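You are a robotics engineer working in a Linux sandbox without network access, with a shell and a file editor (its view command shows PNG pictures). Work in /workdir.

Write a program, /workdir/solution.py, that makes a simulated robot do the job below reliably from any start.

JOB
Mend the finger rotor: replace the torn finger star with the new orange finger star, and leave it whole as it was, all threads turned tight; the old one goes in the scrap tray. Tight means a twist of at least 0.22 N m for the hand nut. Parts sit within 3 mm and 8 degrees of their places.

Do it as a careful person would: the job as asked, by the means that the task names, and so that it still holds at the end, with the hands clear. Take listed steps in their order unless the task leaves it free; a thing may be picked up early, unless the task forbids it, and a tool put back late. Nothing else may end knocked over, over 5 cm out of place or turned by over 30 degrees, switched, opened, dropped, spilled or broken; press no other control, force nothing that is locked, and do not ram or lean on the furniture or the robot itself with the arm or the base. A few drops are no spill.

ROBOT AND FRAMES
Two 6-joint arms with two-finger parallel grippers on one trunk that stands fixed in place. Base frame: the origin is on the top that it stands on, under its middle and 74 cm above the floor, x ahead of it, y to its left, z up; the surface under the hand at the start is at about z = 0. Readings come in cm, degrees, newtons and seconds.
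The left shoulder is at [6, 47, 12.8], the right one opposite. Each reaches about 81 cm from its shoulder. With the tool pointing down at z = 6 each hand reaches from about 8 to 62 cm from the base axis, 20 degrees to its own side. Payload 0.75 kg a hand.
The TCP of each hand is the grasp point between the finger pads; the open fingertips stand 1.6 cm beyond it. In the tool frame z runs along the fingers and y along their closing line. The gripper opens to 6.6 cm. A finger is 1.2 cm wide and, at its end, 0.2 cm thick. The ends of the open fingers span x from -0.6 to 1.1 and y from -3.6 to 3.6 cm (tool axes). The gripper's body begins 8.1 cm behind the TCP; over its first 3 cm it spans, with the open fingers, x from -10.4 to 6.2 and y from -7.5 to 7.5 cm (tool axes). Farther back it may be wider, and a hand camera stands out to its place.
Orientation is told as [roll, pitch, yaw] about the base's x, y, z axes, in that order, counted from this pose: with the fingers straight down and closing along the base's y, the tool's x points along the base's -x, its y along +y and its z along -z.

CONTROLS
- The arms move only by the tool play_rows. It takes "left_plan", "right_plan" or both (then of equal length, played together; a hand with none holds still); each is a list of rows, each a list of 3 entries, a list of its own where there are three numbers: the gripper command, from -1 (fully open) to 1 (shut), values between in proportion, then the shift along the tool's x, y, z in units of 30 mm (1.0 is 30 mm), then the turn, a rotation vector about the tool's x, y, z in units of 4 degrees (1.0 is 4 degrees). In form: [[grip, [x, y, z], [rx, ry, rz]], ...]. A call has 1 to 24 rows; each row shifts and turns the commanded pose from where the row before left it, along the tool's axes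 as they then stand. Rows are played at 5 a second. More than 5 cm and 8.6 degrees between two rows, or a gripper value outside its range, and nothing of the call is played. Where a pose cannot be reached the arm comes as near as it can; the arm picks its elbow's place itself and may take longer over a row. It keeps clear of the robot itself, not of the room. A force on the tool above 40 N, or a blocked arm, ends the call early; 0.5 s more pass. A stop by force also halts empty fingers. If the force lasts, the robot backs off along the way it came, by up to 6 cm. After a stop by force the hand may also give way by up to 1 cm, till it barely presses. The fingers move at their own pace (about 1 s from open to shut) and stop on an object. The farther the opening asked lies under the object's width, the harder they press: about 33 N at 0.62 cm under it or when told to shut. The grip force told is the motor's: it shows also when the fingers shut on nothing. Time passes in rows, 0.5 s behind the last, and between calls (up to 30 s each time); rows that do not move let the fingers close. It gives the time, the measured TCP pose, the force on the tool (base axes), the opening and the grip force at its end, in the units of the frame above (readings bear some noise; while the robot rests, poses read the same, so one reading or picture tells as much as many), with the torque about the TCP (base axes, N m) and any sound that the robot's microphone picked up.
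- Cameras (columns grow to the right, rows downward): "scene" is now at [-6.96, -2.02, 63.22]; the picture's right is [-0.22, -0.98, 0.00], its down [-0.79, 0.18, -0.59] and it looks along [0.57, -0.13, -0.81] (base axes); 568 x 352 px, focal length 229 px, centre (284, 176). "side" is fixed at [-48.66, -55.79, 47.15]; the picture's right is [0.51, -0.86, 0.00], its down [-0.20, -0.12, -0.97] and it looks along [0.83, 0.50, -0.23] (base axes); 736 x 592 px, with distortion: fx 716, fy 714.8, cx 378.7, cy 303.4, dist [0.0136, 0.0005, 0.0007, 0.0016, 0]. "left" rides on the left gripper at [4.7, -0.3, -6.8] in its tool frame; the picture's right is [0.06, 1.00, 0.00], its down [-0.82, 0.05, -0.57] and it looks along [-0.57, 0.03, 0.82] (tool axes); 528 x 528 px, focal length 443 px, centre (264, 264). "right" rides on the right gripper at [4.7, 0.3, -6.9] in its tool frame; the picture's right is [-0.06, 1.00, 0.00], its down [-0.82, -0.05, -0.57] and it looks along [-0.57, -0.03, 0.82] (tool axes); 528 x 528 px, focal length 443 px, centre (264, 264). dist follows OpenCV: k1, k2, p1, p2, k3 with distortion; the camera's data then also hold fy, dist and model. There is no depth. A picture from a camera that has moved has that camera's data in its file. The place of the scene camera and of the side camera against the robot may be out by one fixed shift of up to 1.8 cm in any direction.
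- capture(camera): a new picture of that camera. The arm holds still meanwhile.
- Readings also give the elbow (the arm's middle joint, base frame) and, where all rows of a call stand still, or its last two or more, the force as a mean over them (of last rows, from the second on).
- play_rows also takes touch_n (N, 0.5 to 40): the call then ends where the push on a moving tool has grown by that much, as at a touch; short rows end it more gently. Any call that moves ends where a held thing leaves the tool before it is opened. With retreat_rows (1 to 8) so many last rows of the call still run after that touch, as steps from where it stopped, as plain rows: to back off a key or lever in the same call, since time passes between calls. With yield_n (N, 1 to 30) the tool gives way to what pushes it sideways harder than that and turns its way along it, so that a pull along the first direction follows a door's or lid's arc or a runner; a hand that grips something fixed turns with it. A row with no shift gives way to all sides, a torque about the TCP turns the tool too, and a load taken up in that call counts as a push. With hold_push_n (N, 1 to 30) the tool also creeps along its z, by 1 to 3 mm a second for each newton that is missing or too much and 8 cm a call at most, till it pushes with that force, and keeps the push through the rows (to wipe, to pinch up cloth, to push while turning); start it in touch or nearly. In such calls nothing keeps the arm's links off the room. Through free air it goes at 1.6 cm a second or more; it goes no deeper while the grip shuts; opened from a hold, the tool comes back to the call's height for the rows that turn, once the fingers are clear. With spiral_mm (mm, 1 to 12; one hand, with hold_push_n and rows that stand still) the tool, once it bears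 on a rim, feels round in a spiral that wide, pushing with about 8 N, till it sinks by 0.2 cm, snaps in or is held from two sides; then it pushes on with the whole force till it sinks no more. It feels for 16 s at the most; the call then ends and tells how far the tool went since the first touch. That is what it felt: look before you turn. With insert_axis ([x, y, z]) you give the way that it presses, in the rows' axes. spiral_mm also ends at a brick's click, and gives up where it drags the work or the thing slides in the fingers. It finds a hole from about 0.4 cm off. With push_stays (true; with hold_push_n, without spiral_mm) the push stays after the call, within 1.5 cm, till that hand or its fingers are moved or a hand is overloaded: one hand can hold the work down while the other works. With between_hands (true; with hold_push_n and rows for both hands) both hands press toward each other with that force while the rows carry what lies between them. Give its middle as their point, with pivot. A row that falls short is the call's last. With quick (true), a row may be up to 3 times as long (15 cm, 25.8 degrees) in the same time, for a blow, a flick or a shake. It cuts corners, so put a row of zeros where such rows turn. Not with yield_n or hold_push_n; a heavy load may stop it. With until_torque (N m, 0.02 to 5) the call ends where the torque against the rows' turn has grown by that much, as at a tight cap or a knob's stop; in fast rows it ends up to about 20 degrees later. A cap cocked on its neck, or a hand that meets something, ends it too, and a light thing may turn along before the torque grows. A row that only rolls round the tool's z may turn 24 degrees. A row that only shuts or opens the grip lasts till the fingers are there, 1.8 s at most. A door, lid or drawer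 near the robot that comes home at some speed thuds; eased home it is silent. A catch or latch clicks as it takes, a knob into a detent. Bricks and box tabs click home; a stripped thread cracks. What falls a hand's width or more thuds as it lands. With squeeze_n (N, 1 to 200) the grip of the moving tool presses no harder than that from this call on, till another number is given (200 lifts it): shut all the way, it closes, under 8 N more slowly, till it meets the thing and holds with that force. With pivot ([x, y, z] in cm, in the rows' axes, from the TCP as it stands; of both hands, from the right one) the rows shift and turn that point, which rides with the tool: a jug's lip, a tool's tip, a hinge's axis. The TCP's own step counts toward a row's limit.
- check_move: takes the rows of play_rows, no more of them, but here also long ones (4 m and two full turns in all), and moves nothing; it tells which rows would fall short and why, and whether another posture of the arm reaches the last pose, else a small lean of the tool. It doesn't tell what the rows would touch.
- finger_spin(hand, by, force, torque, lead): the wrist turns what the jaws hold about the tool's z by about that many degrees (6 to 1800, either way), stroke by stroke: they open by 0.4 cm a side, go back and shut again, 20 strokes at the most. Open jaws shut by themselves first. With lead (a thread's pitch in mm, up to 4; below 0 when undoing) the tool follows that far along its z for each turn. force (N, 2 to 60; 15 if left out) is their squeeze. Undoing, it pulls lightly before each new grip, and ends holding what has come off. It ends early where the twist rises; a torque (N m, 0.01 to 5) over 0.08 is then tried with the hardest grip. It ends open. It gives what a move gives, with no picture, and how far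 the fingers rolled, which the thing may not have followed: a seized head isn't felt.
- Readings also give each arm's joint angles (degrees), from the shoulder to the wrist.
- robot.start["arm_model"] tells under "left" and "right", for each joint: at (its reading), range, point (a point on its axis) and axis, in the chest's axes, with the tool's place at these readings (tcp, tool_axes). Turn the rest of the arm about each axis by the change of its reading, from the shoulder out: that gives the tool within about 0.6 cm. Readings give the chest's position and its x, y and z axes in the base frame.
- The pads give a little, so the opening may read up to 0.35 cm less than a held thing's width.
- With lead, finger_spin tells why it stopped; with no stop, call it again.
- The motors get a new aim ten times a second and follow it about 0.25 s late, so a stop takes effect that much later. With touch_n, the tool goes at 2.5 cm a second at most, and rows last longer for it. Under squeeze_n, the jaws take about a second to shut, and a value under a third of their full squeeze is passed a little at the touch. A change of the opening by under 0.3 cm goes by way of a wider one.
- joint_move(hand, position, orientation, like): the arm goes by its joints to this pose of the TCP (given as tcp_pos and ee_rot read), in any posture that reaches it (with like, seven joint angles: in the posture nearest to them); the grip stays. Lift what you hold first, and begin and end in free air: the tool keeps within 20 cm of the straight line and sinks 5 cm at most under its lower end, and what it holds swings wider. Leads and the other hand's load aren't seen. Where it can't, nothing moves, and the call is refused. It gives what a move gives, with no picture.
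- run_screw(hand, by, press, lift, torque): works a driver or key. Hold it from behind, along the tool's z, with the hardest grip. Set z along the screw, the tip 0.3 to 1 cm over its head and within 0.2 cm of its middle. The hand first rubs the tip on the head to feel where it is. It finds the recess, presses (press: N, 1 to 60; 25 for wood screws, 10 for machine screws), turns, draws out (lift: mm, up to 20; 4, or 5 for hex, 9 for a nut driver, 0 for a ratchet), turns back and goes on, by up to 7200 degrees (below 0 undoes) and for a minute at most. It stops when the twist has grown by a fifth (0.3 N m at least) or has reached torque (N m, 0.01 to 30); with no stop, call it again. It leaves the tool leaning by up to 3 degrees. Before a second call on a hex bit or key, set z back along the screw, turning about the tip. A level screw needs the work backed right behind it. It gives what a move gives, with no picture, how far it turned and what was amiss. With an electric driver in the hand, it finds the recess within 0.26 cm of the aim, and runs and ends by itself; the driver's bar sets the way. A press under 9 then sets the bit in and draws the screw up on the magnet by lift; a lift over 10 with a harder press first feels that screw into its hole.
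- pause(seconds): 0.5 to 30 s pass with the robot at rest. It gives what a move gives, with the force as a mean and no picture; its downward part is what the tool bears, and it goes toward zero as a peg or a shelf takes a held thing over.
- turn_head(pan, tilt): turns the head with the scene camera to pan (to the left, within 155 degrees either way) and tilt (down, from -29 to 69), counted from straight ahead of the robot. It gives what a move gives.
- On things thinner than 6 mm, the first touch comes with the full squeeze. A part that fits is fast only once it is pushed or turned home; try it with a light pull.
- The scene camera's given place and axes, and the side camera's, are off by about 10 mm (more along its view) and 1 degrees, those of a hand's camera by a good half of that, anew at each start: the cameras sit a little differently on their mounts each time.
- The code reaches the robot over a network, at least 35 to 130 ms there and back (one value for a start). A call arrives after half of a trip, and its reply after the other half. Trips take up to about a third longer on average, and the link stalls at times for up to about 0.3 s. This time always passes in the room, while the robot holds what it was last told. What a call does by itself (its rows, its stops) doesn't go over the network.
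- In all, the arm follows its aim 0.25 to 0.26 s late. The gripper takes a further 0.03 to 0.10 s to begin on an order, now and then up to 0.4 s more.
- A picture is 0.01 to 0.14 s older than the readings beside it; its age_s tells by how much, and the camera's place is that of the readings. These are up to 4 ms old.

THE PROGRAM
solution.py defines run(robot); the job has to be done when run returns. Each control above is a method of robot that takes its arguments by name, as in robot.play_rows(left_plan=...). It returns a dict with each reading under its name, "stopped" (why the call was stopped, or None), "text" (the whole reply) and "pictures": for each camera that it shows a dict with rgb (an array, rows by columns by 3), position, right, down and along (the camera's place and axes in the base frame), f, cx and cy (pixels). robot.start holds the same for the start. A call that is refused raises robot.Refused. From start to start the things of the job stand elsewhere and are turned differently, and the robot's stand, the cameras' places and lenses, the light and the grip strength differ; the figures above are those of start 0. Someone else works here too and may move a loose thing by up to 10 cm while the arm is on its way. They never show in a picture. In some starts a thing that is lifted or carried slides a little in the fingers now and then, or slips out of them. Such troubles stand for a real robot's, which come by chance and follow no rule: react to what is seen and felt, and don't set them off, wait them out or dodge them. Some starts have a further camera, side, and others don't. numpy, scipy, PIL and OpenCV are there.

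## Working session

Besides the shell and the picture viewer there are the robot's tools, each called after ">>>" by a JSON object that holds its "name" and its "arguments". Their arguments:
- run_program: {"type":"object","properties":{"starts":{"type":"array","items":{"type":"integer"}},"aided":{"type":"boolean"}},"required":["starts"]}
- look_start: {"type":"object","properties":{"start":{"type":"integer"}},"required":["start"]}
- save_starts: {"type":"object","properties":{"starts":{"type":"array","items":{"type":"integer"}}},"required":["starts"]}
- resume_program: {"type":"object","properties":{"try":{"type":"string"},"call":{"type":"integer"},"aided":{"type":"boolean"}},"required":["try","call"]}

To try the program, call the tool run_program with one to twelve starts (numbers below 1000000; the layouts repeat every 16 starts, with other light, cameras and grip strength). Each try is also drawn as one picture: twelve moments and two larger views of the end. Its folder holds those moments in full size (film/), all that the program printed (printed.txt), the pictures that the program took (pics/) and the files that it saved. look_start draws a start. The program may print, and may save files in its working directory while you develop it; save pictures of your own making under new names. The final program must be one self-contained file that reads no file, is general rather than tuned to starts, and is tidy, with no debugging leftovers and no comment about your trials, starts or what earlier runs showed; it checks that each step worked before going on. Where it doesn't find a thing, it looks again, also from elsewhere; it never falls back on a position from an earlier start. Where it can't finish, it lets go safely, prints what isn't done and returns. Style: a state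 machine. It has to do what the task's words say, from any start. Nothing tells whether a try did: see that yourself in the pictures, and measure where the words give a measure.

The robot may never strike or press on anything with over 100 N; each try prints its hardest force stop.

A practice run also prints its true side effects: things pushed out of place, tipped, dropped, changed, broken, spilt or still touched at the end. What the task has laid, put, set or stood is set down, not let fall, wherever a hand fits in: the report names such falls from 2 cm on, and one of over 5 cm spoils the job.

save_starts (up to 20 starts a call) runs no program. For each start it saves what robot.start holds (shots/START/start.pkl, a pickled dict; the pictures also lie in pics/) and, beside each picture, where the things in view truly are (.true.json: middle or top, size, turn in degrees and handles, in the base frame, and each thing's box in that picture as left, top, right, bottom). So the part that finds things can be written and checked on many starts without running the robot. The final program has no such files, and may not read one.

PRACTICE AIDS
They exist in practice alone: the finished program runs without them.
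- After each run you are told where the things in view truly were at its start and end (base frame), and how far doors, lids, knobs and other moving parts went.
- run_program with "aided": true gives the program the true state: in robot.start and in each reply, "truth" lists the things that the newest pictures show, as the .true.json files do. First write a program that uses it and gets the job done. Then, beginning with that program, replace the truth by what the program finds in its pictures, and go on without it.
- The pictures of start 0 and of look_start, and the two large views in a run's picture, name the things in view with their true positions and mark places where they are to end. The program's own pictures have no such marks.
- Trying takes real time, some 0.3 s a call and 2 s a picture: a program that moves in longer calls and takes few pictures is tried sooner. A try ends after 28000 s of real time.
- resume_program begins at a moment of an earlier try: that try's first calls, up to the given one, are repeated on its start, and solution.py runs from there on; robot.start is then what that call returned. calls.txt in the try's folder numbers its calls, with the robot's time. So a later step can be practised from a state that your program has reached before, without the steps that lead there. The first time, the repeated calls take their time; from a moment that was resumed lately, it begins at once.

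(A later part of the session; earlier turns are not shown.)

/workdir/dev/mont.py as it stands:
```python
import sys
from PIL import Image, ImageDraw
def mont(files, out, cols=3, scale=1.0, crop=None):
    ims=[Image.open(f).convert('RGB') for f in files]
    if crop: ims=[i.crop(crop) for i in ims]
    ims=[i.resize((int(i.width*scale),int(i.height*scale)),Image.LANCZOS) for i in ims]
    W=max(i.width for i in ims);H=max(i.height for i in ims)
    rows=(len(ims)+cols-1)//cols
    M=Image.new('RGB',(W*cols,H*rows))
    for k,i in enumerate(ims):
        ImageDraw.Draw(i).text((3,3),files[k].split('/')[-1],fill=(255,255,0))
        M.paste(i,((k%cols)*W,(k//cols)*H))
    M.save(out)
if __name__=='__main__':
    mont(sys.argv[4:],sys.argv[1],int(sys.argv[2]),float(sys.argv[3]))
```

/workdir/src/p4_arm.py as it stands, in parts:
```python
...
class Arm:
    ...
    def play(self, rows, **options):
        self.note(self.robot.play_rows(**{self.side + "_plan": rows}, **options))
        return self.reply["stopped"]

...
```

```bash
cd /workdir && tail -n +22 runs/006_start0/notes.txt | cut -c1-260 | sed 's/play_rows //' ; grep -E 'stroke|rise|STOP' runs/006_start3/notes.txt | cut -c1-250; ls runs/006_start0/pics
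```

```text
[15]    . l 5  t 31.4 [23.32, 4.86, 20.93] [0.8, -0.3, 148.4] F [6.3, -13.5, 4.3] T [0.22, 0.15, 0.0] w 6.6 0.0  
[16]    . l 2  t 32.4 [23.38, 4.92, 20.97] [0.6, -0.2, 148.4] F [5.9, -11.0, 2.4] T [-0.27, -0.05, 0.0] w 6.6 0.0  
[16] at nut [-0.04 -0.04  0.01 -0.11  0.1   0.15] [  67.3    19.16   67.48    0.57   93.12 -144.29]
[17]    . l 1  t 34.1 [23.38, 5.01, 20.95] [0.3, -0.2, 148.4] F [4.6, -11.7, -0.3] T [0.42, -0.09, -0.01] w 4.09 32.6  
[17] shut [-0.04  0.05 -0.01  0.15 -0.06  0.15]
[18]    . l 1  t 34.8 [23.38, 5.01, 20.95] [0.3, -0.2, 149.7] F [7.9, -16.5, 3.5] T [0.47, -0.05, -0.15] w 4.09 33.0  
[19]    . l 1  t 35.6 [23.38, 5.01, 20.96] [0.3, -0.2, 151.6] F [4.9, -11.7, 0.4] T [0.5, -0.01, -0.12] w 4.09 33.3  
[20]    . l 1  t 36.4 [23.38, 5.0, 20.96] [0.3, -0.2, 153.6] F [5.4, -12.0, -0.7] T [0.52, -0.03, -0.17] w 4.09 33.1  
[21]    . l 1  t 37.1 [23.38, 5.0, 20.96] [0.3, -0.2, 155.8] F [7.1, -16.7, 3.2] T [0.5, -0.01, -0.11] w 4.09 32.6  
[22]    . l 1  t 37.9 [23.38, 5.0, 20.96] [0.3, -0.2, 157.8] F [7.1, -17.7, 3.0] T [0.57, -0.04, -0.09] w 4.09 33.4  
[23]    . l 1  t 38.6 [23.38, 5.0, 20.96] [0.4, -0.2, 160.0] F [7.9, -18.6, 5.3] T [0.54, 0.01, -0.11] w 4.09 33.3  
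[24]    . l 1  t 39.4 [23.37, 5.0, 20.96] [0.4, -0.1, 162.0] F [6.6, -12.8, 0.6] T [0.19, 0.11, -0.08] w 4.09 33.2  
[25]    . l 1  t 40.1 [23.37, 5.0, 20.96] [0.4, -0.1, 164.1] F [6.4, -12.7, 0.1] T [0.27, 0.15, -0.08] w 4.09 33.7  
[26]    . l 12  t 43.1 [23.41, 5.03, 21.06] [0.0, 0.4, 87.6] F [7.7, -17.3, 5.4] T [0.32, -0.16, -0.03] w 4.09 32.4  
[27]    . l 2  t 44.1 [23.42, 5.02, 21.07] [0.4, -0.4, 88.3] F [-4.6, 13.0, -5.4] T [-0.36, -0.41, 0.04] w 4.09 32.8  
[28] stroke 0 rise 0.01 [  0.     0.06   0.11   0.64   0.37 -59.94] [([23.5, 5.0, 19.7], -150.0, 0)]
[29]    . l 2  t 45.1 [23.42, 5.02, 21.07] [0.4, -0.4, 88.3] F [-3.2, 10.1, -1.1] T [-0.31, -0.36, -0.01] w 4.09 33.2  
[30]    . l 1  t 46.9 [23.41, 5.02, 21.08] [0.5, -0.4, 88.3] F [-2.5, 4.9, -2.9] T [-0.22, -0.15, -0.01] w 5.59 0.1  
[31]    . l 13  t 50.1 [23.31, 4.89, 21.09] [0.1, -0.5, 148.9] F [-0.5, 4.1, -2.2] T [-0.19, -0.15, -0.03] w 5.59 0.1  
[32]    . l 2  t 51.1 [23.65, 5.06, 21.12] [0.1, -0.6, 147.8] F [1.1, -3.0, -1.5] T [0.09, -0.02, -0.02] w 5.59 0.1  
[33]    . l 2  t 52.0 [23.48, 4.9, 21.18] [0.6, -0.5, 148.3] F [5.2, -8.7, 0.9] T [0.28, 0.03, 0.01] w 5.59 0.0  
[34]    . l 1  t 53.5 [23.51, 4.93, 21.2] [0.5, -0.5, 148.3] F [0.4, -1.2, -4.5] T [-0.03, -0.04, -0.01] w 4.09 32.8  
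[35]    . l 13  t 56.7 [23.42, 4.9, 21.32] [0.8, 0.4, 87.7] F [3.0, -7.1, -0.1] T [0.13, 0.09, -0.02] w 4.09 33.3  
[36]    . l 2  t 57.6 [23.42, 4.89, 21.32] [1.0, -0.5, 88.2] F [-5.0, 15.2, -6.3] T [-0.42, -0.24, -0.04] w 4.09 32.8  
[37] stroke 1 rise 0.00 [  0.    -0.07   0.21   0.44   0.98 -60.03] [([23.5, 5.0, 19.8], 149.0, 0)]
[38]    . l 2  t 58.7 [23.42, 4.88, 21.32] [1.0, -0.5, 88.2] F [-4.4, 13.3, -6.9] T [-0.36, -0.17, -0.03] w 4.09 33.2  
[39]    . l 1  t 60.5 [23.42, 4.88, 21.33] [1.0, -0.6, 88.2] F [-1.9, 4.8, -2.7] T [-0.14, -0.12, 0.04] w 5.59 0.0  
[40]    . l 13  t 63.6 [23.36, 4.7, 21.69] [0.6, -1.1, 149.1] F [0.1, -0.6, 0.5] T [0.27, 0.07, 0.0] w 5.59 0.0  
[41]    . l 2  t 64.6 [23.55, 4.93, 20.86] [0.3, -0.2, 147.8] F [5.4, -13.7, 4.3] T [0.22, 0.13, 0.01] w 5.59 0.1  
[42]    . l 2  t 65.6 [23.49, 5.04, 21.12] [0.3, -0.2, 147.6] F [1.7, -2.0, -4.5] T [-0.19, -0.19, 0.01] w 5.59 0.1  
[43]    . l 2  t 66.5 [23.34, 5.04, 21.4] [0.7, -0.2, 148.0] F [0.6, -1.6, -3.5] T [-0.15, -0.13, 0.0] w 5.59 0.0  
[44]    . l 2  t 67.5 [23.37, 4.97, 21.35] [0.8, 0.0, 148.0] F [4.4, -11.5, 4.7] T [0.23, 0.15, 0.0] w 5.59 0.1  
[45]    . l 1  t 69.2 [23.46, 4.97, 21.33] [0.8, 0.3, 148.1] F [4.3, -12.5, 5.6] T [0.56, 0.09, 0.03] w 4.07 33.1  
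[46]    . l 13  t 72.3 [23.41, 4.95, 21.45] [0.0, 1.0, 87.2] F [1.4, -6.5, 0.8] T [0.2, -0.23, -0.06] w 4.07 32.7  
[47]    . l 2  t 73.3 [23.42, 4.94, 21.46] [0.3, 0.3, 87.9] F [-4.6, 10.4, -5.4] T [-0.39, -0.22, -0.06] w 4.07 32.4  
[48] stroke 2 rise 0.01 [  0.    -0.02   0.21   0.05  -0.06 -60.34] [([23.5, 5.0, 20.0], 87.0, 0)]
[49]    . l 2  t 74.3 [23.42, 4.94, 21.46] [0.3, 0.3, 87.9] F [-3.8, 6.1, 0.0] T [-0.29, -0.32, -0.03] w 4.07 32.9  
[50]    . l 1  t 75.7 [23.42, 4.93, 21.47] [0.3, 0.3, 87.9] F [-2.7, 5.2, -3.0] T [-0.2, -0.17, 0.01] w 5.59 0.0  
[51]    . l 13  t 78.8 [23.48, 4.9, 21.65] [0.6, -0.2, 148.8] F [-4.1, 6.5, -4.5] T [-0.16, -0.06, -0.01] w 5.59 0.1  
[52]    . l 2  t 79.8 [23.49, 4.91, 21.65] [0.5, -0.1, 148.0] F [0.9, -0.2, 0.9] T [-0.13, 0.01, -0.03] w 5.59 0.2  
[53]    . l 2  t 80.8 [23.43, 5.01, 21.47] [0.4, -0.5, 148.0] F [1.3, -4.3, 4.2] T [-0.02, -0.08, -0.02] w 5.59 0.1  
[54]    . l 1  t 82.4 [23.36, 5.02, 21.49] [0.4, -0.6, 147.9] F [3.3, -5.0, 5.6] T [0.14, 0.15, 0.03] w 4.07 33.1  
[55]    . l 13  t 85.6 [23.43, 5.05, 21.57] [0.6, 0.2, 87.3] F [2.1, -3.8, 8.4] T [-0.24, -0.21, -0.06] w 4.07 33.1  
[56]    . l 2  t 86.6 [23.43, 5.04, 21.58] [0.8, -0.3, 87.7] F [-6.0, 12.7, -10.6] T [-0.34, -0.49, -0.08] w 4.07 32.8  
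[57] stroke 3 rise 0.01 [  0.01   0.08   0.18   0.36   0.7  -60.53] [([23.5, 5.0, 20.1], 26.0, 0)]
[58]    . l 2  t 87.6 [23.43, 5.04, 21.58] [0.8, -0.4, 87.8] F [-2.9, 5.8, -2.7] T [-0.21, -0.29, -0.03] w 4.07 32.5  
[59]    . l 1  t 89.4 [23.43, 5.03, 21.59] [0.8, -0.3, 87.8] F [-2.9, 5.1, -3.9] T [-0.18, -0.18, 0.04] w 5.59 0.0  
[60]    . l 13  t 92.6 [23.37, 5.03, 21.73] [0.2, -1.1, 148.7] F [-1.8, 4.2, -2.7] T [-0.2, -0.07, 0.0] w 5.59 0.0  
[61]    . l 2  t 93.5 [23.39, 4.84, 21.47] [0.6, -0.5, 148.2] F [5.4, -14.2, 4.4] T [0.25, 0.05, -0.02] w 5.59 0.1  
[62]    . l 2  t 94.5 [23.45, 5.08, 21.52] [0.1, -0.4, 148.2] F [3.6, -9.8, 1.4] T [-0.28, -0.01, 0.0] w 5.59 0.1  
[63]    . l 2  t 95.4 [23.47, 4.96, 21.54] [0.3, -0.2, 148.2] F [2.8, -6.1, 1.6] T [0.28, 0.03, 0.01] w 5.59 0.0  
[64]    . l 1  t 97.1 [23.52, 4.92, 21.55] [0.5, 0.0, 148.2] F [4.6, -7.0, -0.3] T [0.21, 0.1, -0.03] w 4.07 33.8  
[65]    . l 13  t 100.3 [23.42, 4.88, 21.68] [0.2, 0.9, 87.0] F [4.4, -10.8, 2.5] T [0.24, 0.0, -0.04] w 4.05 32.8  
[66]    . l 2  t 101.2 [23.44, 4.85, 21.7] [0.6, 0.0, 88.1] F [-4.9, 9.6, -5.4] T [-0.4, -0.39, 0.04] w 4.05 32.6  
[67] stroke 4 rise 0.02 [  0.02  -0.11   0.16   0.18   0.36 -60.13] [([23.5, 5.0, 20.3], -35.0, 0)]
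[68]    . l 2  t 102.3 [23.44, 4.85, 21.69] [0.6, -0.1, 88.1] F [1.5, -8.4, 8.2] T [0.2, -0.19, -0.02] w 4.05 32.5  
[69]    . l 1  t 104.1 [23.44, 4.85, 21.7] [0.6, -0.1, 88.2] F [-2.6, 5.1, -2.6] T [-0.15, -0.16, 0.0] w 5.66 0.2  
[70]    . l 13  t 107.2 [23.45, 4.96, 21.47] [0.1, -0.9, 148.8] F [2.6, -8.8, 5.0] T [0.22, 0.08, 0.01] w 5.66 0.1  
[71]    . l 2  t 108.2 [23.42, 4.96, 21.52] [0.2, -0.8, 148.2] F [2.1, -6.2, -2.0] T [-0.09, -0.14, -0.02] w 5.66 0.1  
[72]    . l 1  t 109.8 [23.44, 4.97, 21.57] [0.3, -0.8, 148.2] F [4.2, -10.5, 0.2] T [0.22, 0.0, -0.02] w 4.07 32.9  
[73]    . l 13  t 113.0 [23.42, 4.95, 21.73] [0.6, 0.1, 87.3] F [4.1, -8.3, 0.1] T [0.17, 0.3, -0.02] w 4.05 32.8  
[74]    . l 2  t 114.0 [23.43, 4.94, 21.74] [0.9, -0.6, 88.1] F [-5.0, 10.4, -8.1] T [-0.42, -0.45, 0.03] w 4.05 31.8  
[75] stroke 5 rise 0.01 [  0.01  -0.02   0.05   0.58   0.93 -60.12] [([23.5, 5.0, 20.4], -97.0, 0)]
[76]    . l 2  t 115.0 [23.43, 4.93, 21.74] [0.9, -0.7, 88.1] F [-3.9, 7.2, -3.5] T [-0.3, -0.37, 0.04] w 4.05 32.5  
[77]    . l 1  t 116.5 [23.43, 4.93, 21.75] [0.9, -0.7, 88.1] F [-2.5, 5.4, -3.0] T [-0.21, -0.17, -0.01] w 5.63 0.0  
[78]    . l 13  t 119.7 [23.46, 4.99, 21.93] [-0.2, -1.2, 148.8] F [-3.0, 8.1, -5.5] T [-0.21, -0.19, 0.03] w 5.63 0.1  
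[79]    . l 2  t 120.6 [23.48, 4.95, 21.88] [0.5, -0.3, 148.3] F [6.0, -13.9, 4.9] T [0.23, 0.04, 0.0] w 5.63 0.1  
[80]    . l 1  t 122.1 [23.53, 4.95, 21.84] [0.7, 0.0, 148.3] F [5.2, -13.3, -0.3] T [0.41, 0.05, 0.01] w 4.0 33.4  
[81]    . l 13  t 125.3 [23.45, 4.86, 21.98] [0.2, 0.9, 87.2] F [3.9, -9.9, 0.2] T [0.21, -0.05, -0.06] w 4.0 32.8  
[82]    . l 2  t 126.2 [23.46, 4.84, 21.99] [0.5, 0.1, 87.9] F [-6.0, 11.4, -6.3] T [-0.35, -0.57, -0.03] w 4.0 32.6  
[83] stroke 6 rise 0.01 [  0.04  -0.12   0.15   0.14   0.22 -60.33] [([23.5, 5.0, 20.5], -159.0, 0)]
[84]    . l 2  t 127.2 [23.46, 4.84, 21.99] [0.6, 0.0, 88.1] F [-0.6, 1.4, -1.0] T [-0.08, -0.32, -0.06] w 4.0 33.0  
[85]    . l 1  t 128.4 [23.46, 4.84, 22.0] [0.6, 0.0, 88.1] F [-2.3, 5.9, -2.6] T [-0.22, -0.17, -0.01] w 5.59 0.0  
[86]    . l 13  t 131.6 [23.48, 4.93, 22.04] [0.2, -0.7, 149.0] F [-3.2, 7.9, -4.4] T [-0.18, -0.01, 0.0] w 5.59 0.0  
[87]    . l 1  t 133.2 [23.48, 4.94, 22.09] [0.2, -0.7, 148.2] F [-3.6, 8.2, -0.9] T [-0.25, -0.13, 0.0] w 4.0 32.6  
[88]    . l 13  t 136.4 [23.44, 4.88, 22.15] [0.8, 0.0, 87.4] F [-0.4, 0.3, 0.3] T [0.21, 0.09, -0.01] w 3.98 32.3  
[89]    . l 2  t 137.3 [23.47, 4.88, 22.67] [0.8, -0.1, 88.2] F [-4.9, 11.7, -6.4] T [-0.25, -0.02, -0.04] w 3.98 32.2  
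[90] stroke 7 rise 0.52 [  0.05  -0.08   0.69   0.17   0.6  -60.01] [([23.5, 5.0, 21.1], 140.0, 1)]
[91]    . l 2  t 138.4 [23.46, 4.91, 23.15] [0.8, -0.1, 88.2] F [-5.1, 11.5, -6.7] T [-0.26, -0.02, 0.0] w 3.98 32.0  
[91] rise2 1.0001637028051142
[92]    . l 3  t 139.6 [23.46, 4.88, 25.1] [0.8, -0.1, 88.4] F [-5.1, 13.2, -7.6] T [-0.27, -0.03, -0.04] w 3.98 31.6  
[94]    . l 14  t 143.1 [34.85, 21.95, 25.16] [-0.4, -0.4, -1.6] F [9.5, -8.4, 4.1] T [0.15, 0.21, 0.0] w 3.98 32.4  
[96]    . l 8  t 145.3 [35.14, 22.02, 3.76] [-0.3, -0.2, -1.6] F [1.1, 0.0, 3.6] T [0.17, 0.19, 0.02] w 3.98 31.8  
[97]    . l 5  t 146.9 [34.96, 21.89, 2.66] [-0.6, -0.1, -0.8] F [1.1, 1.2, 13.4] T [0.08, 0.31, 0.01] w 3.98 32.5  
[99]    . l 1  t 148.9 [34.97, 21.88, 2.67] [-0.6, -0.1, -0.8] F [-0.5, 0.7, 0.1] T [-0.03, 0.03, 0.0] w 6.6 0.0  
[100]    . l 4  t 150.3 [34.81, 22.06, 9.82] [-0.2, 0.6, -1.8] F [0.8, -0.8, -6.1] T [-0.09, -0.23, -0.01] w 6.6 0.1  
[102]    . l 6  t 152.2 [34.89, 21.99, 24.72] [-0.1, 0.6, -1.9] F [-7.3, 5.9, -5.2] T [-0.22, -0.15, 0.02] w 6.6 0.0  
[103]    . l 14  t 155.5 [23.47, 19.0, 25.27] [-0.1, -0.6, -91.8] F [6.1, -9.1, 5.1] T [0.22, 0.08, 0.04] w 6.6 0.1  
[104]    . l 4  t 156.9 [23.27, 18.92, 19.94] [-0.7, -0.2, -91.4] F [0.9, 0.4, 4.0] T [0.31, 0.07, -0.02] w 6.6 0.1  
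[105] cam [ 23.41  23.3   26.62 145.32   5.83   0.53]
[106]    . l 3  t 158.2 [23.34, 18.67, 24.9] [-0.7, -0.2, -91.4] F [-3.9, 7.4, -5.8] T [-0.25, -0.09, -0.06] w 6.6 0.0  
[107]    . l 7  t 160.1 [29.92, 12.59, 24.71] [-0.4, -0.5, -131.9] F [-6.5, 9.5, -6.6] T [-0.23, -0.12, 0.02] w 6.6 0.0  
[108]    . l 3  t 161.3 [29.86, 12.45, 21.93] [-0.3, -0.3, -131.4] F [8.9, -11.7, 4.4] T [0.23, 0.23, -0.05] w 6.6 0.1  
[109] cam [ 32.72  15.83  28.61 139.74 -44.54 -14.98]
[110]    . l 2  t 162.5 [29.8, 12.52, 24.85] [-0.3, -0.3, -131.7] F [-7.5, 10.6, -6.6] T [-0.19, -0.16, 0.02] w 6.6 0.2  
[111]    . l 11  t 165.3 [20.43, 10.01, 25.24] [-0.6, -0.2, -61.8] F [4.8, -10.9, 4.4] T [0.03, -0.04, -0.01] w 6.6 0.1  
[112]    . l 3  t 166.4 [20.32, 10.23, 24.94] [-0.6, -0.3, -62.1] F [3.8, -11.6, 4.5] T [0.22, 0.14, 0.06] w 6.6 0.1  
[113] cam [ 18.33  14.08  31.59 139.5   42.55  12.46]
[114]    . l 2  t 167.5 [20.37, 10.32, 24.95] [-0.4, -0.2, -62.1] F [0.3, 0.3, -1.8] T [-0.2, -0.04, -0.02] w 6.6 0.1  
[115]    . l 6  t 169.3 [23.36, 4.98, 24.94] [-0.5, -0.4, -91.9] F [-5.5, 11.7, -7.8] T [-0.26, -0.09, 0.03] w 6.6 0.0  
[116]    . l 3  t 170.4 [23.51, 4.96, 25.01] [-0.5, -0.4, -91.9] F [-5.6, 12.0, -7.1] T [-0.29, -0.04, 0.04] w 6.6 0.0  
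[117] cam [ 23.66   9.35  31.67 145.07   5.29   0.68]
[117] real 251 s, cpu 4 s
[28] stroke 0 rise 0.01 [  0.01   0.04   0.18   0.44   0.48 -59.82] [([23.5, 0.0, 19.7], -150.0, 0)]
[37] stroke 1 rise 0.00 [  0.01  -0.02  -0.     0.5    0.51 -61.02] [([23.5, 0.0, 19.8], 148.0, 0)]
[46] stroke 2 rise 0.01 [  0.02   0.15   0.55   0.18   0.68 -60.06] [([23.5, 0.0, 20.0], 88.0, 0)]
[56] stroke 3 rise 0.01 [  0.03   0.03   0.2    0.54   0.9  -60.07] [([23.5, 0.0, 20.1], 27.0, 0)]
[65] stroke 4 rise 0.01 [  0.03   0.08   0.05   0.44   0.83 -60.56] [([23.5, 0.0, 20.3], -34.0, 0)]
[74] stroke 5 rise 0.00 [  0.02   0.05   0.42   0.36   0.17 -60.68] [([23.5, 0.0, 20.4], -94.0, 0)]
[83] stroke 6 rise 0.01 [  0.    -0.01   0.32   0.5    0.37 -60.3 ] [([23.5, 0.0, 20.5], -155.0, 0)]
[92] stroke 7 rise 0.76 [  0.15  -0.09   1.33  -0.15  -0.19 -60.56] [([23.6, -0.1, 21.7], 144.0, 0)]
[93] rise2 1.059134473260027
000_left.json
000_left.png
000_right.json
000_right.png
000_scene.json
000_scene.png
000_side.json
000_side.png
004_left.json
004_left.png
007_left.json
007_left.png
010_left.json
010_left.png
012_left.json
012_left.png
015_left.json
015_left.png
035_left.json
035_left.png
046_left.json
046_left.png
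059_left.json
059_left.png
071_left.json
071_left.png
083_left.json
083_left.png
093_left.json
093_left.png
103_left.json
103_left.png
111_left.json
111_left.png
114_left.json
114_left.png
117_left.json
117_left.png
120_left.json
120_left.png
123_left.json
123_left.png
128_left.json
128_left.png
133_left.json
133_left.png
137_left.json
137_left.png
142_left.json
142_left.png
```

```bash
cd /workdir && P=runs/006_start0/pics; python3 dev/mont.py v/m.png 3 1 $P/103_left.png $P/114_left.png $P/117_left.png $P/123_left.png $P/128_left.png $P/133_left.png $P/137_left.png $P/142_left.png $P/120_left.png
```

```text
(no output)
```

View /workdir/v/m.png

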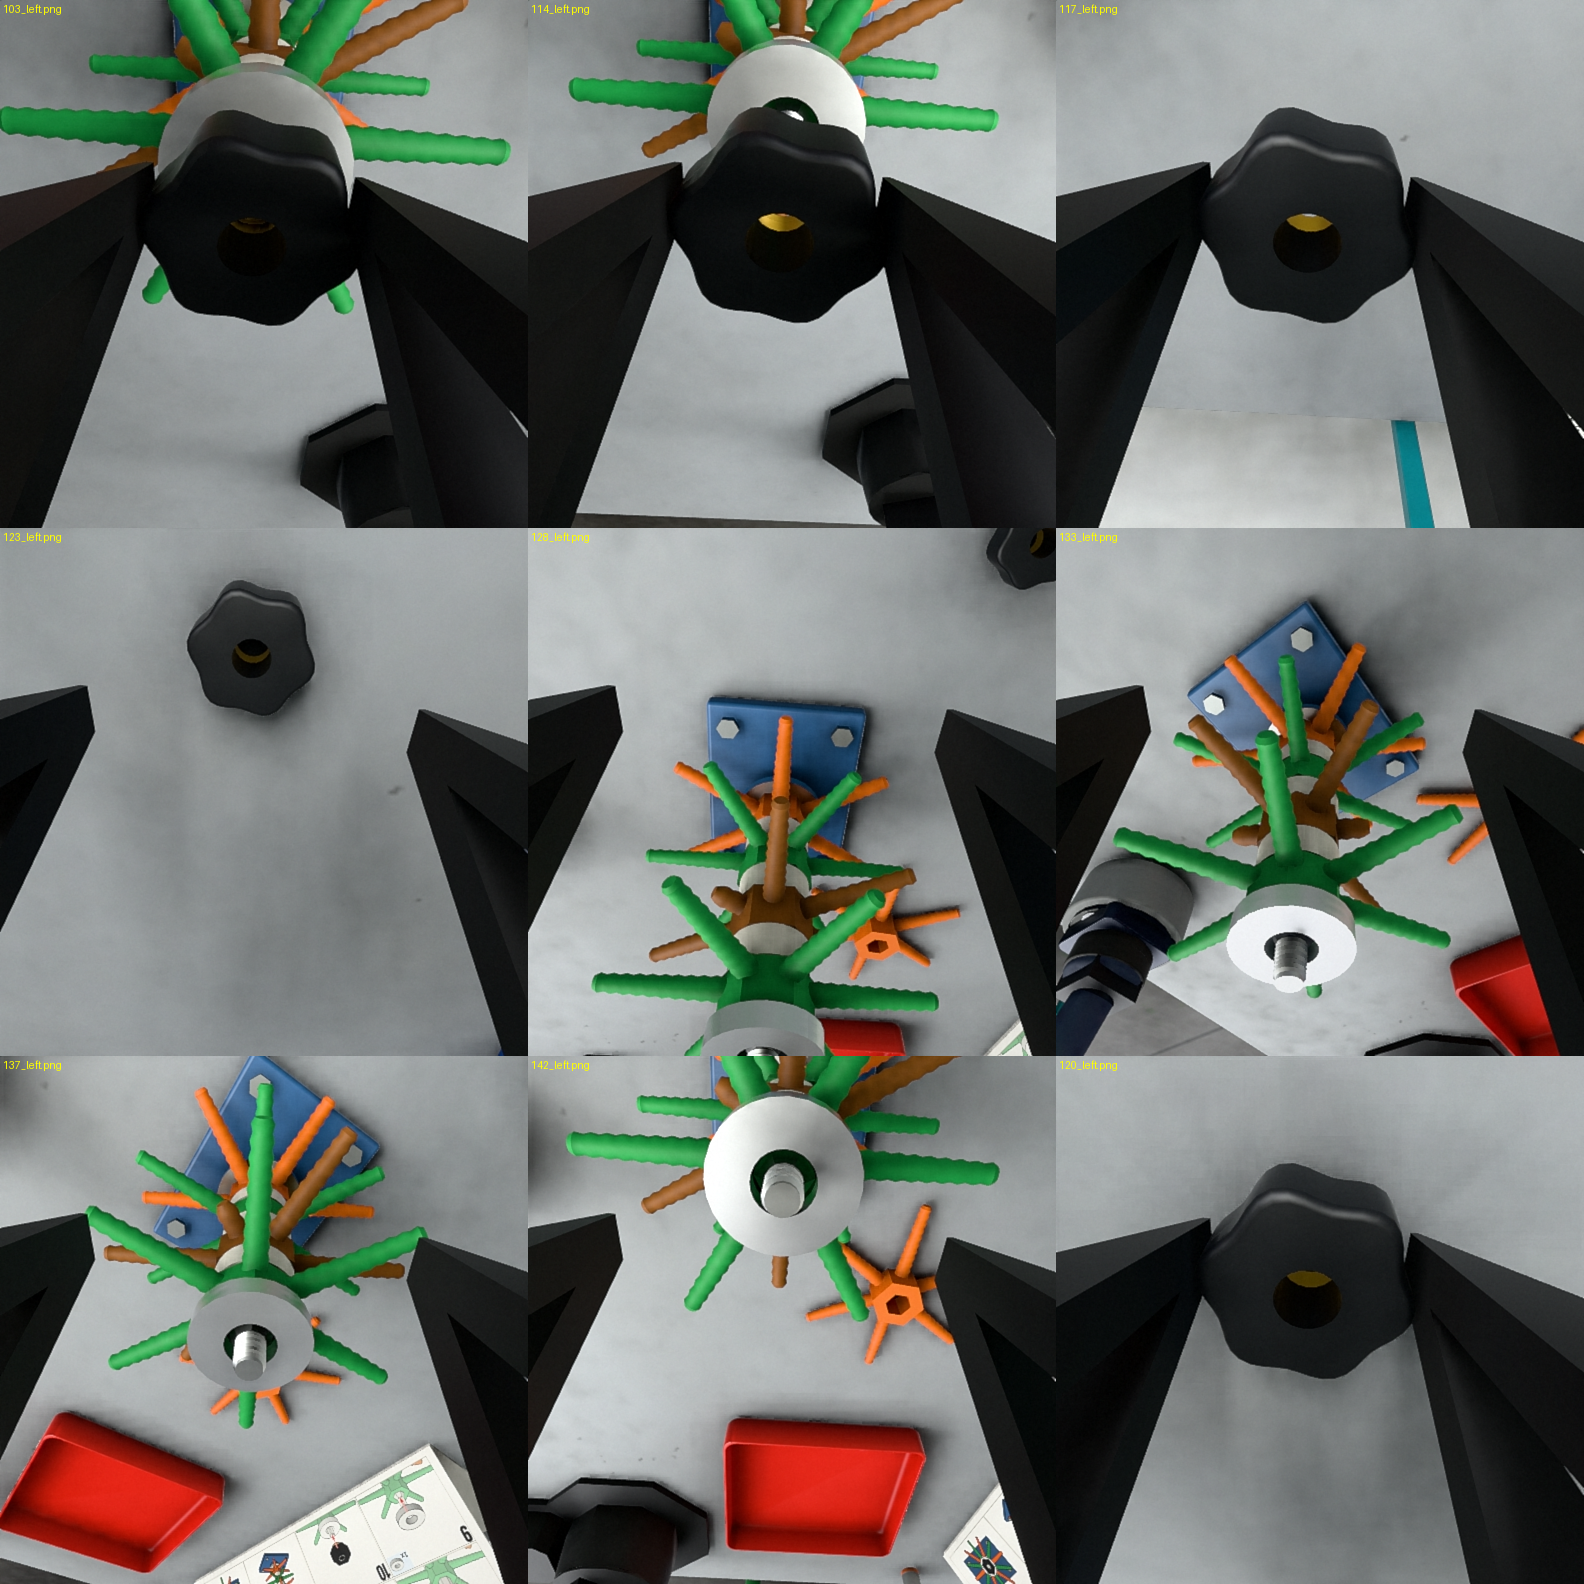

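```bash
cd /workdir && head -20 runs/006_start0/calls.txt | cut -c1-200; tail -5 runs/006_start0/calls.txt | cut -c1-200; ls runs/006_start0; cat dev/bundle.py; sed -n 1,200p dev/vis0.py
```

```text
1 2.9 s play_rows
2 6.4 s play_rows
3 6.5 s capture
4 8.6 s play_rows
5 10.0 s play_rows
6 10.0 s capture
7 13.2 s play_rows
8 13.3 s capture
9 17.2 s play_rows
10 17.3 s capture
11 21.3 s play_rows
12 21.3 s capture
13 26.7 s play_rows
14 29.9 s play_rows
15 31.4 s play_rows
16 32.4 s play_rows
17 34.1 s play_rows
18 34.8 s play_rows
19 35.6 s play_rows
20 36.4 s play_rows
113 166.5 s capture
114 167.5 s play_rows
115 169.3 s play_rows
116 170.4 s play_rows
117 170.5 s capture
cal.pkl
calls.txt
film
film.png
log.pkl
notes.txt
pics
printed.txt
solution.py
import sys,pickle,time; sys.path.insert(0,'dev')
from vis0 import *
import vis0
from PIL import Image
np.set_printoptions(precision=3,suppress=True,linewidth=200)
def raw(items,eye):
    out=[]
    for part,T in items:
        for sh in part:
            out.append(apply(T,sh.edges(apply(inv(T),eye))[0]))
    return out
def bundle(views,keys,reaches=(8,6,4,3,2,2,2)):
    # views: list of [pic, cam, builder]
    for reach in reaches:
        n=len(keys); H=np.eye(n)*4; b=np.zeros(n); tot=0;ss=0
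        for v in views:
            pic,cam,build=v; items=build()
            T,q,C,info=fit(pic,cam,items,pose(),np.array([0,0,12.]),[1,1,1,.1,.1,.1],(reach,max(2,reach//2),reach))
            cam=v[1]=inv(T)@cam; eye=cam[:3,3]; ci=inv(cam)
            P,G,O,K,own=outline(items,eye); Xc=apply(ci,P)
            uv,nn,off,w,inside=search(pic,Xc,G@cam[:3,:3],O@cam[:3,:3],K,reach)
            J=jac(pic,Xc,nn,cam[:3,:3],P,np.array([0,0,12.]))
            base=raw(items,eye)
            idx=np.array([np.argmin(np.abs(base[o]-p).sum(1)) for o,p in zip(own,P)])
            Jg=np.zeros((len(P),n))
            for j,k in enumerate(keys):
                GEO[k]+=1e-4; new=raw(build(),eye); GEO[k]-=1e-4
                for o in set(own):
                    m=own==o
                    if new[o].shape==base[o].shape:
                        d=(new[o]-base[o])[idx[m]]/1e-4; d[np.abs(d).max(1)>5]=0
                        Jg[m,j]=(J[m,:3]*d).sum(1)
            c=max(0.8,reach/2); ww=w/(1+(off/c)**2)**2
            A=J.T@(J*ww[:,None])+np.eye(6)*1e-3; B=J.T@(Jg*ww[:,None])
            H+=Jg.T@(Jg*ww[:,None])-B.T@np.linalg.solve(A,B); b+=Jg.T@(ww*off)-B.T@np.linalg.solve(A,J.T@(ww*off))
            tot+=ww.sum(); ss+=(ww*off**2).sum()
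        d=np.linalg.solve(H,b)
        for k,x in zip(keys,d): GEO[k]+=x
        print(reach,'rms %.2f'%np.sqrt(ss/tot),'w',int(tot))
    sd=np.sqrt(np.diag(np.linalg.inv(H)))
    print(', '.join('%s=%.3f(%.3f)'%(k,GEO[k],s) for k,s in zip(keys,sd)))
if __name__=='__main__':
    res=pickle.load(open('v/cams0.pkl','rb')); views=[]
    for nm,(shot,cam) in res.items():
        views.append([Picture(shot),pose((-23.5,-5,-0.55))@cam,rotor])
    bundle(views,'fz hub w0 w1 tipw tipl reach px py ph bx by bh baf nut lobe nz0 nz1 nbore collar ring sp'.split(),(10,8,6,6,4,3,2,2,2))
    ims=[]
    for (nm,(shot,_)),(pic,cam,b) in zip(res.items(),views):
        T,q,C,info=fit(pic,cam,b(),pose(),np.array([0,0,12.]),[1,1,1,.1,.1,.1],(2,2)); cam=pose((23.5,5,0))@inv(T)@cam
        print(nm,'q %.2f'%q,'dpos',cam[:3,3]-pic.T[:3,3],'drot',np.degrees(Rot.from_matrix(cam[:3,:3]@pic.T[:3,:3].T).as_rotvec()))
        ims.append(draw(pic,info))
    Image.fromarray(np.vstack([np.hstack([ims[2][:700],ims[7][:700]]),np.hstack([ims[10],ims[11]])])).save('v/a.png')
import numpy as np, cv2
from scipy.spatial.transform import Rotation as Rot

def pose(p=(0,0,0), R=None):
    T=np.eye(4); T[:3,3]=p
    if R is not None: T[:3,:3]=R
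    return T
def inv(T): return pose(-T[:3,:3].T@T[:3,3], T[:3,:3].T)
def apply(T,X): return np.asarray(X)@T[:3,:3].T+T[:3,3]
def rotz(d): return Rot.from_euler('z',d,degrees=True).as_matrix()
def unit(v): return v/np.maximum(np.linalg.norm(v,axis=-1,keepdims=True),1e-9)
def twist(x,pivot):
    R=Rot.from_rotvec(x[3:]).as_matrix(); return pose(pivot+x[:3]-R@pivot,R)

ANY,GREEN,WARM,BLUE,RED,DARK,PALE=range(7)

class Picture:
    def __init__(s,shot):
        s.f,s.cx,s.cy=shot['f'],shot['cx'],shot['cy']
        s.T=pose(shot['position'],Rot.from_matrix(np.array([shot['right'],shot['down'],shot['along']]).T).as_matrix())
        im=shot['rgb'].astype(np.float32); s.raw=shot['rgb']
        flat=im[::4,::4].reshape(-1,3); top=flat.max(1)
        grey=flat[(top>50)&(top<245)&(top-flat.min(1)<0.25*top)]
        white=np.median(grey,0) if len(grey)>100 else np.full(3,140.0)
        s.im=cv2.GaussianBlur(im/white.astype(np.float32),(0,0),0.7)
        h,sat,v=cv2.split(cv2.cvtColor(s.im,cv2.COLOR_RGB2HSV))
        t=np.zeros(h.shape,np.uint8)
        t[(sat<0.3)&(v>=0.5)]=PALE
        t[(v<0.5)&(sat*v<0.12)]=DARK
        vivid=(sat>0.4)&(sat*v>=0.12)
        t[vivid&(h>95)&(h<165)]=GREEN
        t[vivid&(h>=11)&(h<42)]=WARM
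        t[vivid&(h>190)&(h<240)]=BLUE
        t[vivid&((h<11)|(h>345))]=RED
        s.tint=t; s.hue=h; s.h,s.w=t.shape
    def pixels(s,Xc): return Xc[...,:2]/np.maximum(Xc[...,2:],0.5)*s.f+[s.cx-0.5,s.cy-0.5]

class Rod:
    def __init__(s,ang,z,r0,r1,w0,w1,tint,tip=True):
        s.u=np.array([np.cos(np.radians(ang)),np.sin(np.radians(ang)),0]); s.z=np.array([0,0,z])
        s.r0,s.r1,s.w0,s.w1,s.tint,s.tip=r0,r1,w0,w1,tint,tip
    def edges(s,eye):
        r=np.linspace(s.r0+0.6,s.r1-0.35,max(2,int((s.r1-s.r0)/0.33)))
        C=s.z+r[:,None]*s.u; w=np.interp(r,[s.r0,s.r1],[s.w0,s.w1])[:,None]
        side=unit(np.cross(s.u,C[0]-eye))
        P=[C+w*side,C-w*side]; O=[np.tile(side,(len(r),1)),np.tile(-side,(len(r),1))]; G=[np.tile(s.u,(2*len(r),1))]
        if s.tip:
            E=s.z+s.r1*s.u; v=unit(E-eye); out=unit(s.u-(s.u@v)*v); up=np.cross(s.u,side); up*=np.sign(up@out)
            c=[E+up*GEO['tipw'],E-GEO['tipl']*s.u+up*s.w1]
            e=max(c,key=lambda p:(p-E)@out)
            P.append(np.tile(e,(3,1))); O.append(np.tile(out,(3,1))); G.append(np.tile(side,(3,1)))
        P=np.vstack(P); return P,np.vstack(G),np.vstack(O),np.full(len(P),s.tint)
    def hides(s,eye,P):
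        d=P-eye; L=np.linalg.norm(d,axis=1); d=d/L[:,None]; o=eye-s.z
        b=d@s.u; r=np.clip(((o@s.u)-b*(d@o))/np.maximum(1-b*b,1e-6),s.r0,s.r1-0.2)
        Q=r[:,None]*s.u-o; t=(Q*d).sum(1)
        gap=np.linalg.norm(Q-t[:,None]*d,axis=1)
        return (gap<np.interp(r,[s.r0,s.r1],[s.w0,s.w1])+0.1)&(t<L-0.1)

def hexagon(af): 
    a=np.radians(np.arange(6)*60.0); return af/np.sqrt(3)*np.c_[np.cos(a),np.sin(a)]
def circle(r,n=48,lobe=0.0):
    a=np.radians(np.arange(n)*360.0/n); return (r+lobe*np.cos(6*a))[:,None]*np.c_[np.cos(a),np.sin(a)]
def rect(a,b): return np.array([[a,b],[-a,b],[-a,-b],[a,-b]])/2.0

class Prism:
    def __init__(s,outline,z0,z1,tint,bore=None,crease=False,centre=(0,0),foot=True):
        s.o,s.z0,s.z1,s.tint,s.bore,s.crease,s.foot=outline+centre,z0,z1,tint,bore,crease,foot
        hull=s.o if len(outline)<=8 else circle(np.linalg.norm(outline,axis=1).mean(),16)+centre
        e=np.roll(hull,-1,0)-hull; n=unit(np.c_[e[:,1],-e[:,0]])
        s.N=np.vstack([np.c_[n,np.zeros(len(n))],[0,0,1],[0,0,-1]]); s.D=np.r_[(n*hull).sum(1),z1,-z0]
    @staticmethod
    def rim(o):
        e=np.roll(o,-1,0)-o; L=np.linalg.norm(e,axis=1)
        if len(o)>8:
            t=unit(np.roll(o,-1,0)-np.roll(o,1,0)); return o,t,np.c_[t[:,1],-t[:,0]]
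        n=np.maximum(2,np.minimum(L/0.3,20)).astype(int); i=np.repeat(np.arange(len(o)),n)
        u=np.concatenate([np.linspace(0.15,0.85,k) for k in n]); t=unit(e)[i]
        return o[i]+u[:,None]*e[i],t,np.c_[t[:,1],-t[:,0]]
    def edges(s,eye):
        P,G,O,K=[],[],[],[]
        def add(p,g,o,k):
            P.append(p);G.append(np.broadcast_to(g,p.shape));O.append(np.broadcast_to(o,p.shape));K.append(np.full(len(p),k))
        lift=lambda a,z:np.c_[a,np.full(len(a),z)]
        p,t,n=s.rim(s.o); front=((eye[:2]-p)*n).sum(1)>0
        for z,sg in ((s.z1,1),(s.z0,-1)):
            if sg<0 and not s.foot: continue
            seen=(eye[2]-z)*sg>0; k=front!=seen
            add(lift(p[k],z),lift(t[k],0),lift(n[k],sg),s.tint)
            if seen and s.crease: add(lift(p[front],z),lift(t[front],0),lift(n[front],0),ANY)
            if seen and s.bore is not None:
                b,bt,bn=s.rim(s.bore); add(lift(b,z),lift(bt,0),lift(-bn,0),ANY)
        e=np.roll(s.o,-1,0)-s.o; f=((eye[:2]-s.o)*np.c_[e[:,1],-e[:,0]]).sum(1)>0
        zs=np.linspace(s.z0+0.2,s.z1-0.2,max(2,int((s.z1-s.z0)/0.4)))
        for c in s.o[f!=np.roll(f,1)]:
            add(np.c_[np.tile(c,(len(zs),1)),zs],[0,0,1.0],np.r_[unit(c-s.o.mean(0)),0],s.tint)
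        return np.vstack(P),np.vstack(G),np.vstack(O),np.concatenate(K)
    def hides(s,eye,P):
        num=s.D-0.02-s.N@eye; den=(P-eye)@s.N.T; den=np.where(np.abs(den)<1e-9,1e-9,den); t=num/den
        return np.maximum(np.where(den<0,t,0).max(1),0)<np.where(den>0,t,1).min(1).clip(max=1)

GEO=dict(fz=0.65,hub=3.5,bore=1.66,w0=0.58,w1=0.41,tipw=0.28,tipl=0.2,reach=7.5,stub=3.6,px=10.0,py=14.0,ph=1.0,bx=3.7,by=5.5,bh=0.5,baf=1.5,
         nut=1.95,lobe=0.15,nz0=0.8,nz1=2.3,nbore=0.62,collar=1.25,ring=2.4,sp=1.9,spb=1.0,rb=1.0,fl=2.6,shaft=1.6,sz=18.0,stud=0.6,stz=20.0)
GEO.update(fz=0.63,hub=3.6,w0=0.53,w1=0.362,tipw=0.285,px=9.9,py=13.85,ph=1.2,bx=3.6,by=5.5,bh=0.55,baf=1.2,nut=1.98,lobe=0.133,nz0=0.71,nz1=2.18,nbore=0.626,collar=1.27,ring=2.4,sp=1.9)
def star(tint,first,short=()):
    g=GEO
    return [Prism(hexagon(g['hub']),0,2.4,tint,hexagon(g['bore']))]+[
        Rod(first+60*k,g["fz"],1.8,g['stub'],g['w0'],0.45,tint,False) if k in short else Rod(first+60*k,g["fz"],1.8,g['reach'],g['w0'],g['w1'],tint) for k in range(6)]
def parts():
    g=GEO
    return dict(orange=star(WARM,30),green=star(GREEN,0),torn=star(WARM,30,range(6)),
        spacer=[Prism(circle(g['sp']),0,1.6,PALE,circle(g['spb'],24))],
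        ring=[Prism(circle(g['ring']),0,1.0,ANY,circle(g['rb'],24),crease=True)],
        nut=[Prism(circle(g['nut'],72,g['lobe']),g['nz0'],g['nz1'],DARK,circle(g['nbore'],16)),Prism(circle(g['collar'],24),0,g['nz0'],ANY)],
        plate=[Prism(rect(g['px'],g['py']),0,g['ph'],BLUE,foot=True)]+[Prism(hexagon(g['baf']),g['ph'],g['ph']+g['bh'],ANY,centre=(a*g['bx'],b*g['by'])) for a in (-1,1) for b in (-1,1)],
        shaft=[Prism(hexagon(g['shaft']),3,g['sz'],ANY,crease=True),Prism(circle(g['stud'],24),g['sz'],g['stz'],ANY,crease=True)])
STACK=[('orange',3.0),('spacer',5.4),('green',7.0),('spacer',9.4),('torn',11.0),('spacer',13.4),('green',15.0),('ring',17.4),('nut',18.4)]
def rotor(n=9,shaft=False):
    P=parts(); return [(P['plate'],pose())]+[(P[k],pose((0,0,z))) for k,z in STACK[:n]]+([(P['shaft'],pose())] if shaft else [])

def outline(items,eye,blockers=(),cull=True):
    out=[]; own=[]; shapes=[]
    for part,T in list(items)+list(blockers):
        for sh in part: shapes.append((sh,T,inv(T)))
    n=sum(len(p) for p,_ in items)
    for i,(sh,T,Ti) in enumerate(shapes[:n]):
        P,G,O,K=sh.edges(apply(Ti,eye)); R=T[:3,:3]
        out.append((apply(T,P),G@R.T,O@R.T,K)); own.append(np.full(len(P),i))
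    P,G,O,K=[np.concatenate(a) for a in zip(*out)]; own=np.concatenate(own)
    keep=np.ones(len(P),bool)
    for i,(sh,T,Ti) in enumerate(shapes):
        keep&=~(sh.hides(apply(Ti,eye),apply(Ti,P))&(own!=i))
    return P[keep],G[keep],O[keep],K[keep],own[keep]

def search(pic,Xc,Gc,Oc,K,reach):
    uv=pic.pixels(Xc); t=unit(pic.pixels(Xc+0.01*Gc)-uv); n=np.c_[t[:,1],-t[:,0]]
    n*=np.sign(((pic.pixels(Xc+0.01*Oc)-uv)*n).sum(1))[:,None]
    s=np.arange(-reach-3,reach+4.0)
    grid=(uv[:,None]+s[None,:,None]*n[:,None]).astype(np.float32)
    prof=sum(cv2.remap(pic.im,grid+(k*t[:,None]).astype(np.float32),None,cv2.INTER_LINEAR,borderMode=cv2.BORDER_REPLICATE) for k in (-1,0,1))/3
    tint=cv2.remap(pic.tint,grid,None,cv2.INTER_NEAREST,borderMode=cv2.BORDER_REPLICATE)
    g=np.linalg.norm(prof[:,2:]-prof[:,:-2],axis=2)
    mid=g[:,2:-2]; peak=(mid>=g[:,1:-3])&(mid>=g[:,3:-1])
    inner,outer=tint[:,:-6],tint[:,6:]; k=K[:,None]
    fits=np.where(k==ANY,0.6,(inner==k)*np.where(outer==k,0.25,1.0))
    score=peak*fits*np.minimum(mid,0.35)*np.exp(-0.5*(s[3:-3]/reach)**2)
    j=score.argmax(1); i=np.arange(len(j)); a,b,c=g[i,j+1],g[i,j+2],g[i,j+3]
    off=s[j+3]+0.5*(a-c)/np.minimum(a-2*b+c,-1e-6)
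    inside=(uv>4).all(1)&(uv<[pic.w-5,pic.h-5]).all(1)&(Xc[:,2]>2)
    w=np.clip(score[i,j]/0.2,0,1)*inside*(b>0.04)
    return uv,n,off,w,inside

def jac(pic,Xc,n,Rwc,X,pivot):
    z=Xc[:,2:]; d=np.c_[n,-(n*Xc[:,:2]).sum(1)/z[:,0]]*pic.f/z@Rwc.T
    return np.c_[d,np.cross(X-pivot,d)]

def fit(pic,cam,items,T,pivot,sigma,reaches=(12,8,5,3,2,2),blockers=()):
    """T: pose of the group in the world; cam: pose of the camera."""
    x=np.zeros(6); ci=inv(cam); prior=np.diag(1/np.square(sigma))
    for reach in reaches:
        Tn=twist(x,pivot)@T
        P,G,O,K,own=outline([(p,Tn@t) for p,t in items],cam[:3,3],blockers)
        Xc=apply(ci,P); uv,n,off,w,inside=search(pic,Xc,G@cam[:3,:3],O@cam[:3,:3],K,reach)
        J=jac(pic,Xc,n,cam[:3,:3],P,pivot+x[:3]); dx=np.zeros(6)
        for c in (reach,reach/2,max(0.6,reach/4),max(0.6,reach/4)):
            r=off-J@dx; ww=w/(1+(r/c)**2)**2/ (1.5**2)
            H=J.T@(J*ww[:,None])+prior; dx=np.linalg.solve(H,J.T@(ww*off)-prior@x)
        x=np.r_[x[:3]+dx[:3],(Rot.from_rotvec(dx[3:])*Rot.from_rotvec(x[3:])).as_rotvec()]
    r=off-J@dx; good=(w>0.15)&(np.abs(r)<1.2)
    return twist(x,pivot)@T,good.sum()/max(1,inside.sum()),np.linalg.inv(H),dict(uv=uv,n=n,off=off,w=w,inside=inside,good=good,own=own,r=r,P=P,K=K)

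def coarse(pic,cam,items,T,span=70,step=5):
    """Turn the camera so that the coloured fingers fall on their colours."""
    best=None; ci=inv(cam); pts=[];K=[]
    for part,t in items:
        for sh in part:
            if isinstance(sh,Rod):
                r=np.linspace(sh.r0+0.7,sh.r1-0.2,8); pts.append(apply(T@t,sh.z+r[:,None]*sh.u)); K+= [sh.tint]*8
    X=apply(ci,np.vstack(pts)); K=np.array(K)
    maps=np.zeros((7,pic.h,pic.w),np.float32)
    for k in set(K): maps[k]=cv2.GaussianBlur((pic.tint==k).astype(np.float32),(0,0),3)
    a=np.arange(-span,span+1,step)/pic.f
    rv=np.array([(p,q,r) for p in a for q in a for r in np.radians([-6,-3,0,3,6])])
    Rs=Rot.from_rotvec(rv).as_matrix()
    uv=np.rint(pic.pixels(np.einsum('kij,nj->kni',Rs,X))).astype(int)
    ok=(uv>=0).all(2)&(uv[...,0]<pic.w)&(uv[...,1]<pic.h)
    sc=(maps[K,uv[...,1].clip(0,pic.h-1),uv[...,0].clip(0,pic.w-1)]*ok).sum(1)
    return cam@pose(R=Rs[sc.argmax()])@ci@T

def draw(pic,info,scale=2):
    im=cv2.resize(pic.raw,None,fx=scale,fy=scale,interpolation=cv2.INTER_CUBIC)
    for uv,g,ins in zip(info['uv'],info['good'],info['inside']):
        if ins: cv2.circle(im,tuple(np.rint(((uv+0.5)*scale-0.5)*16).astype(int).tolist()),20,(0,255,255) if g else (255,0,255),-1,cv2.LINE_AA,4)
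    return im
```

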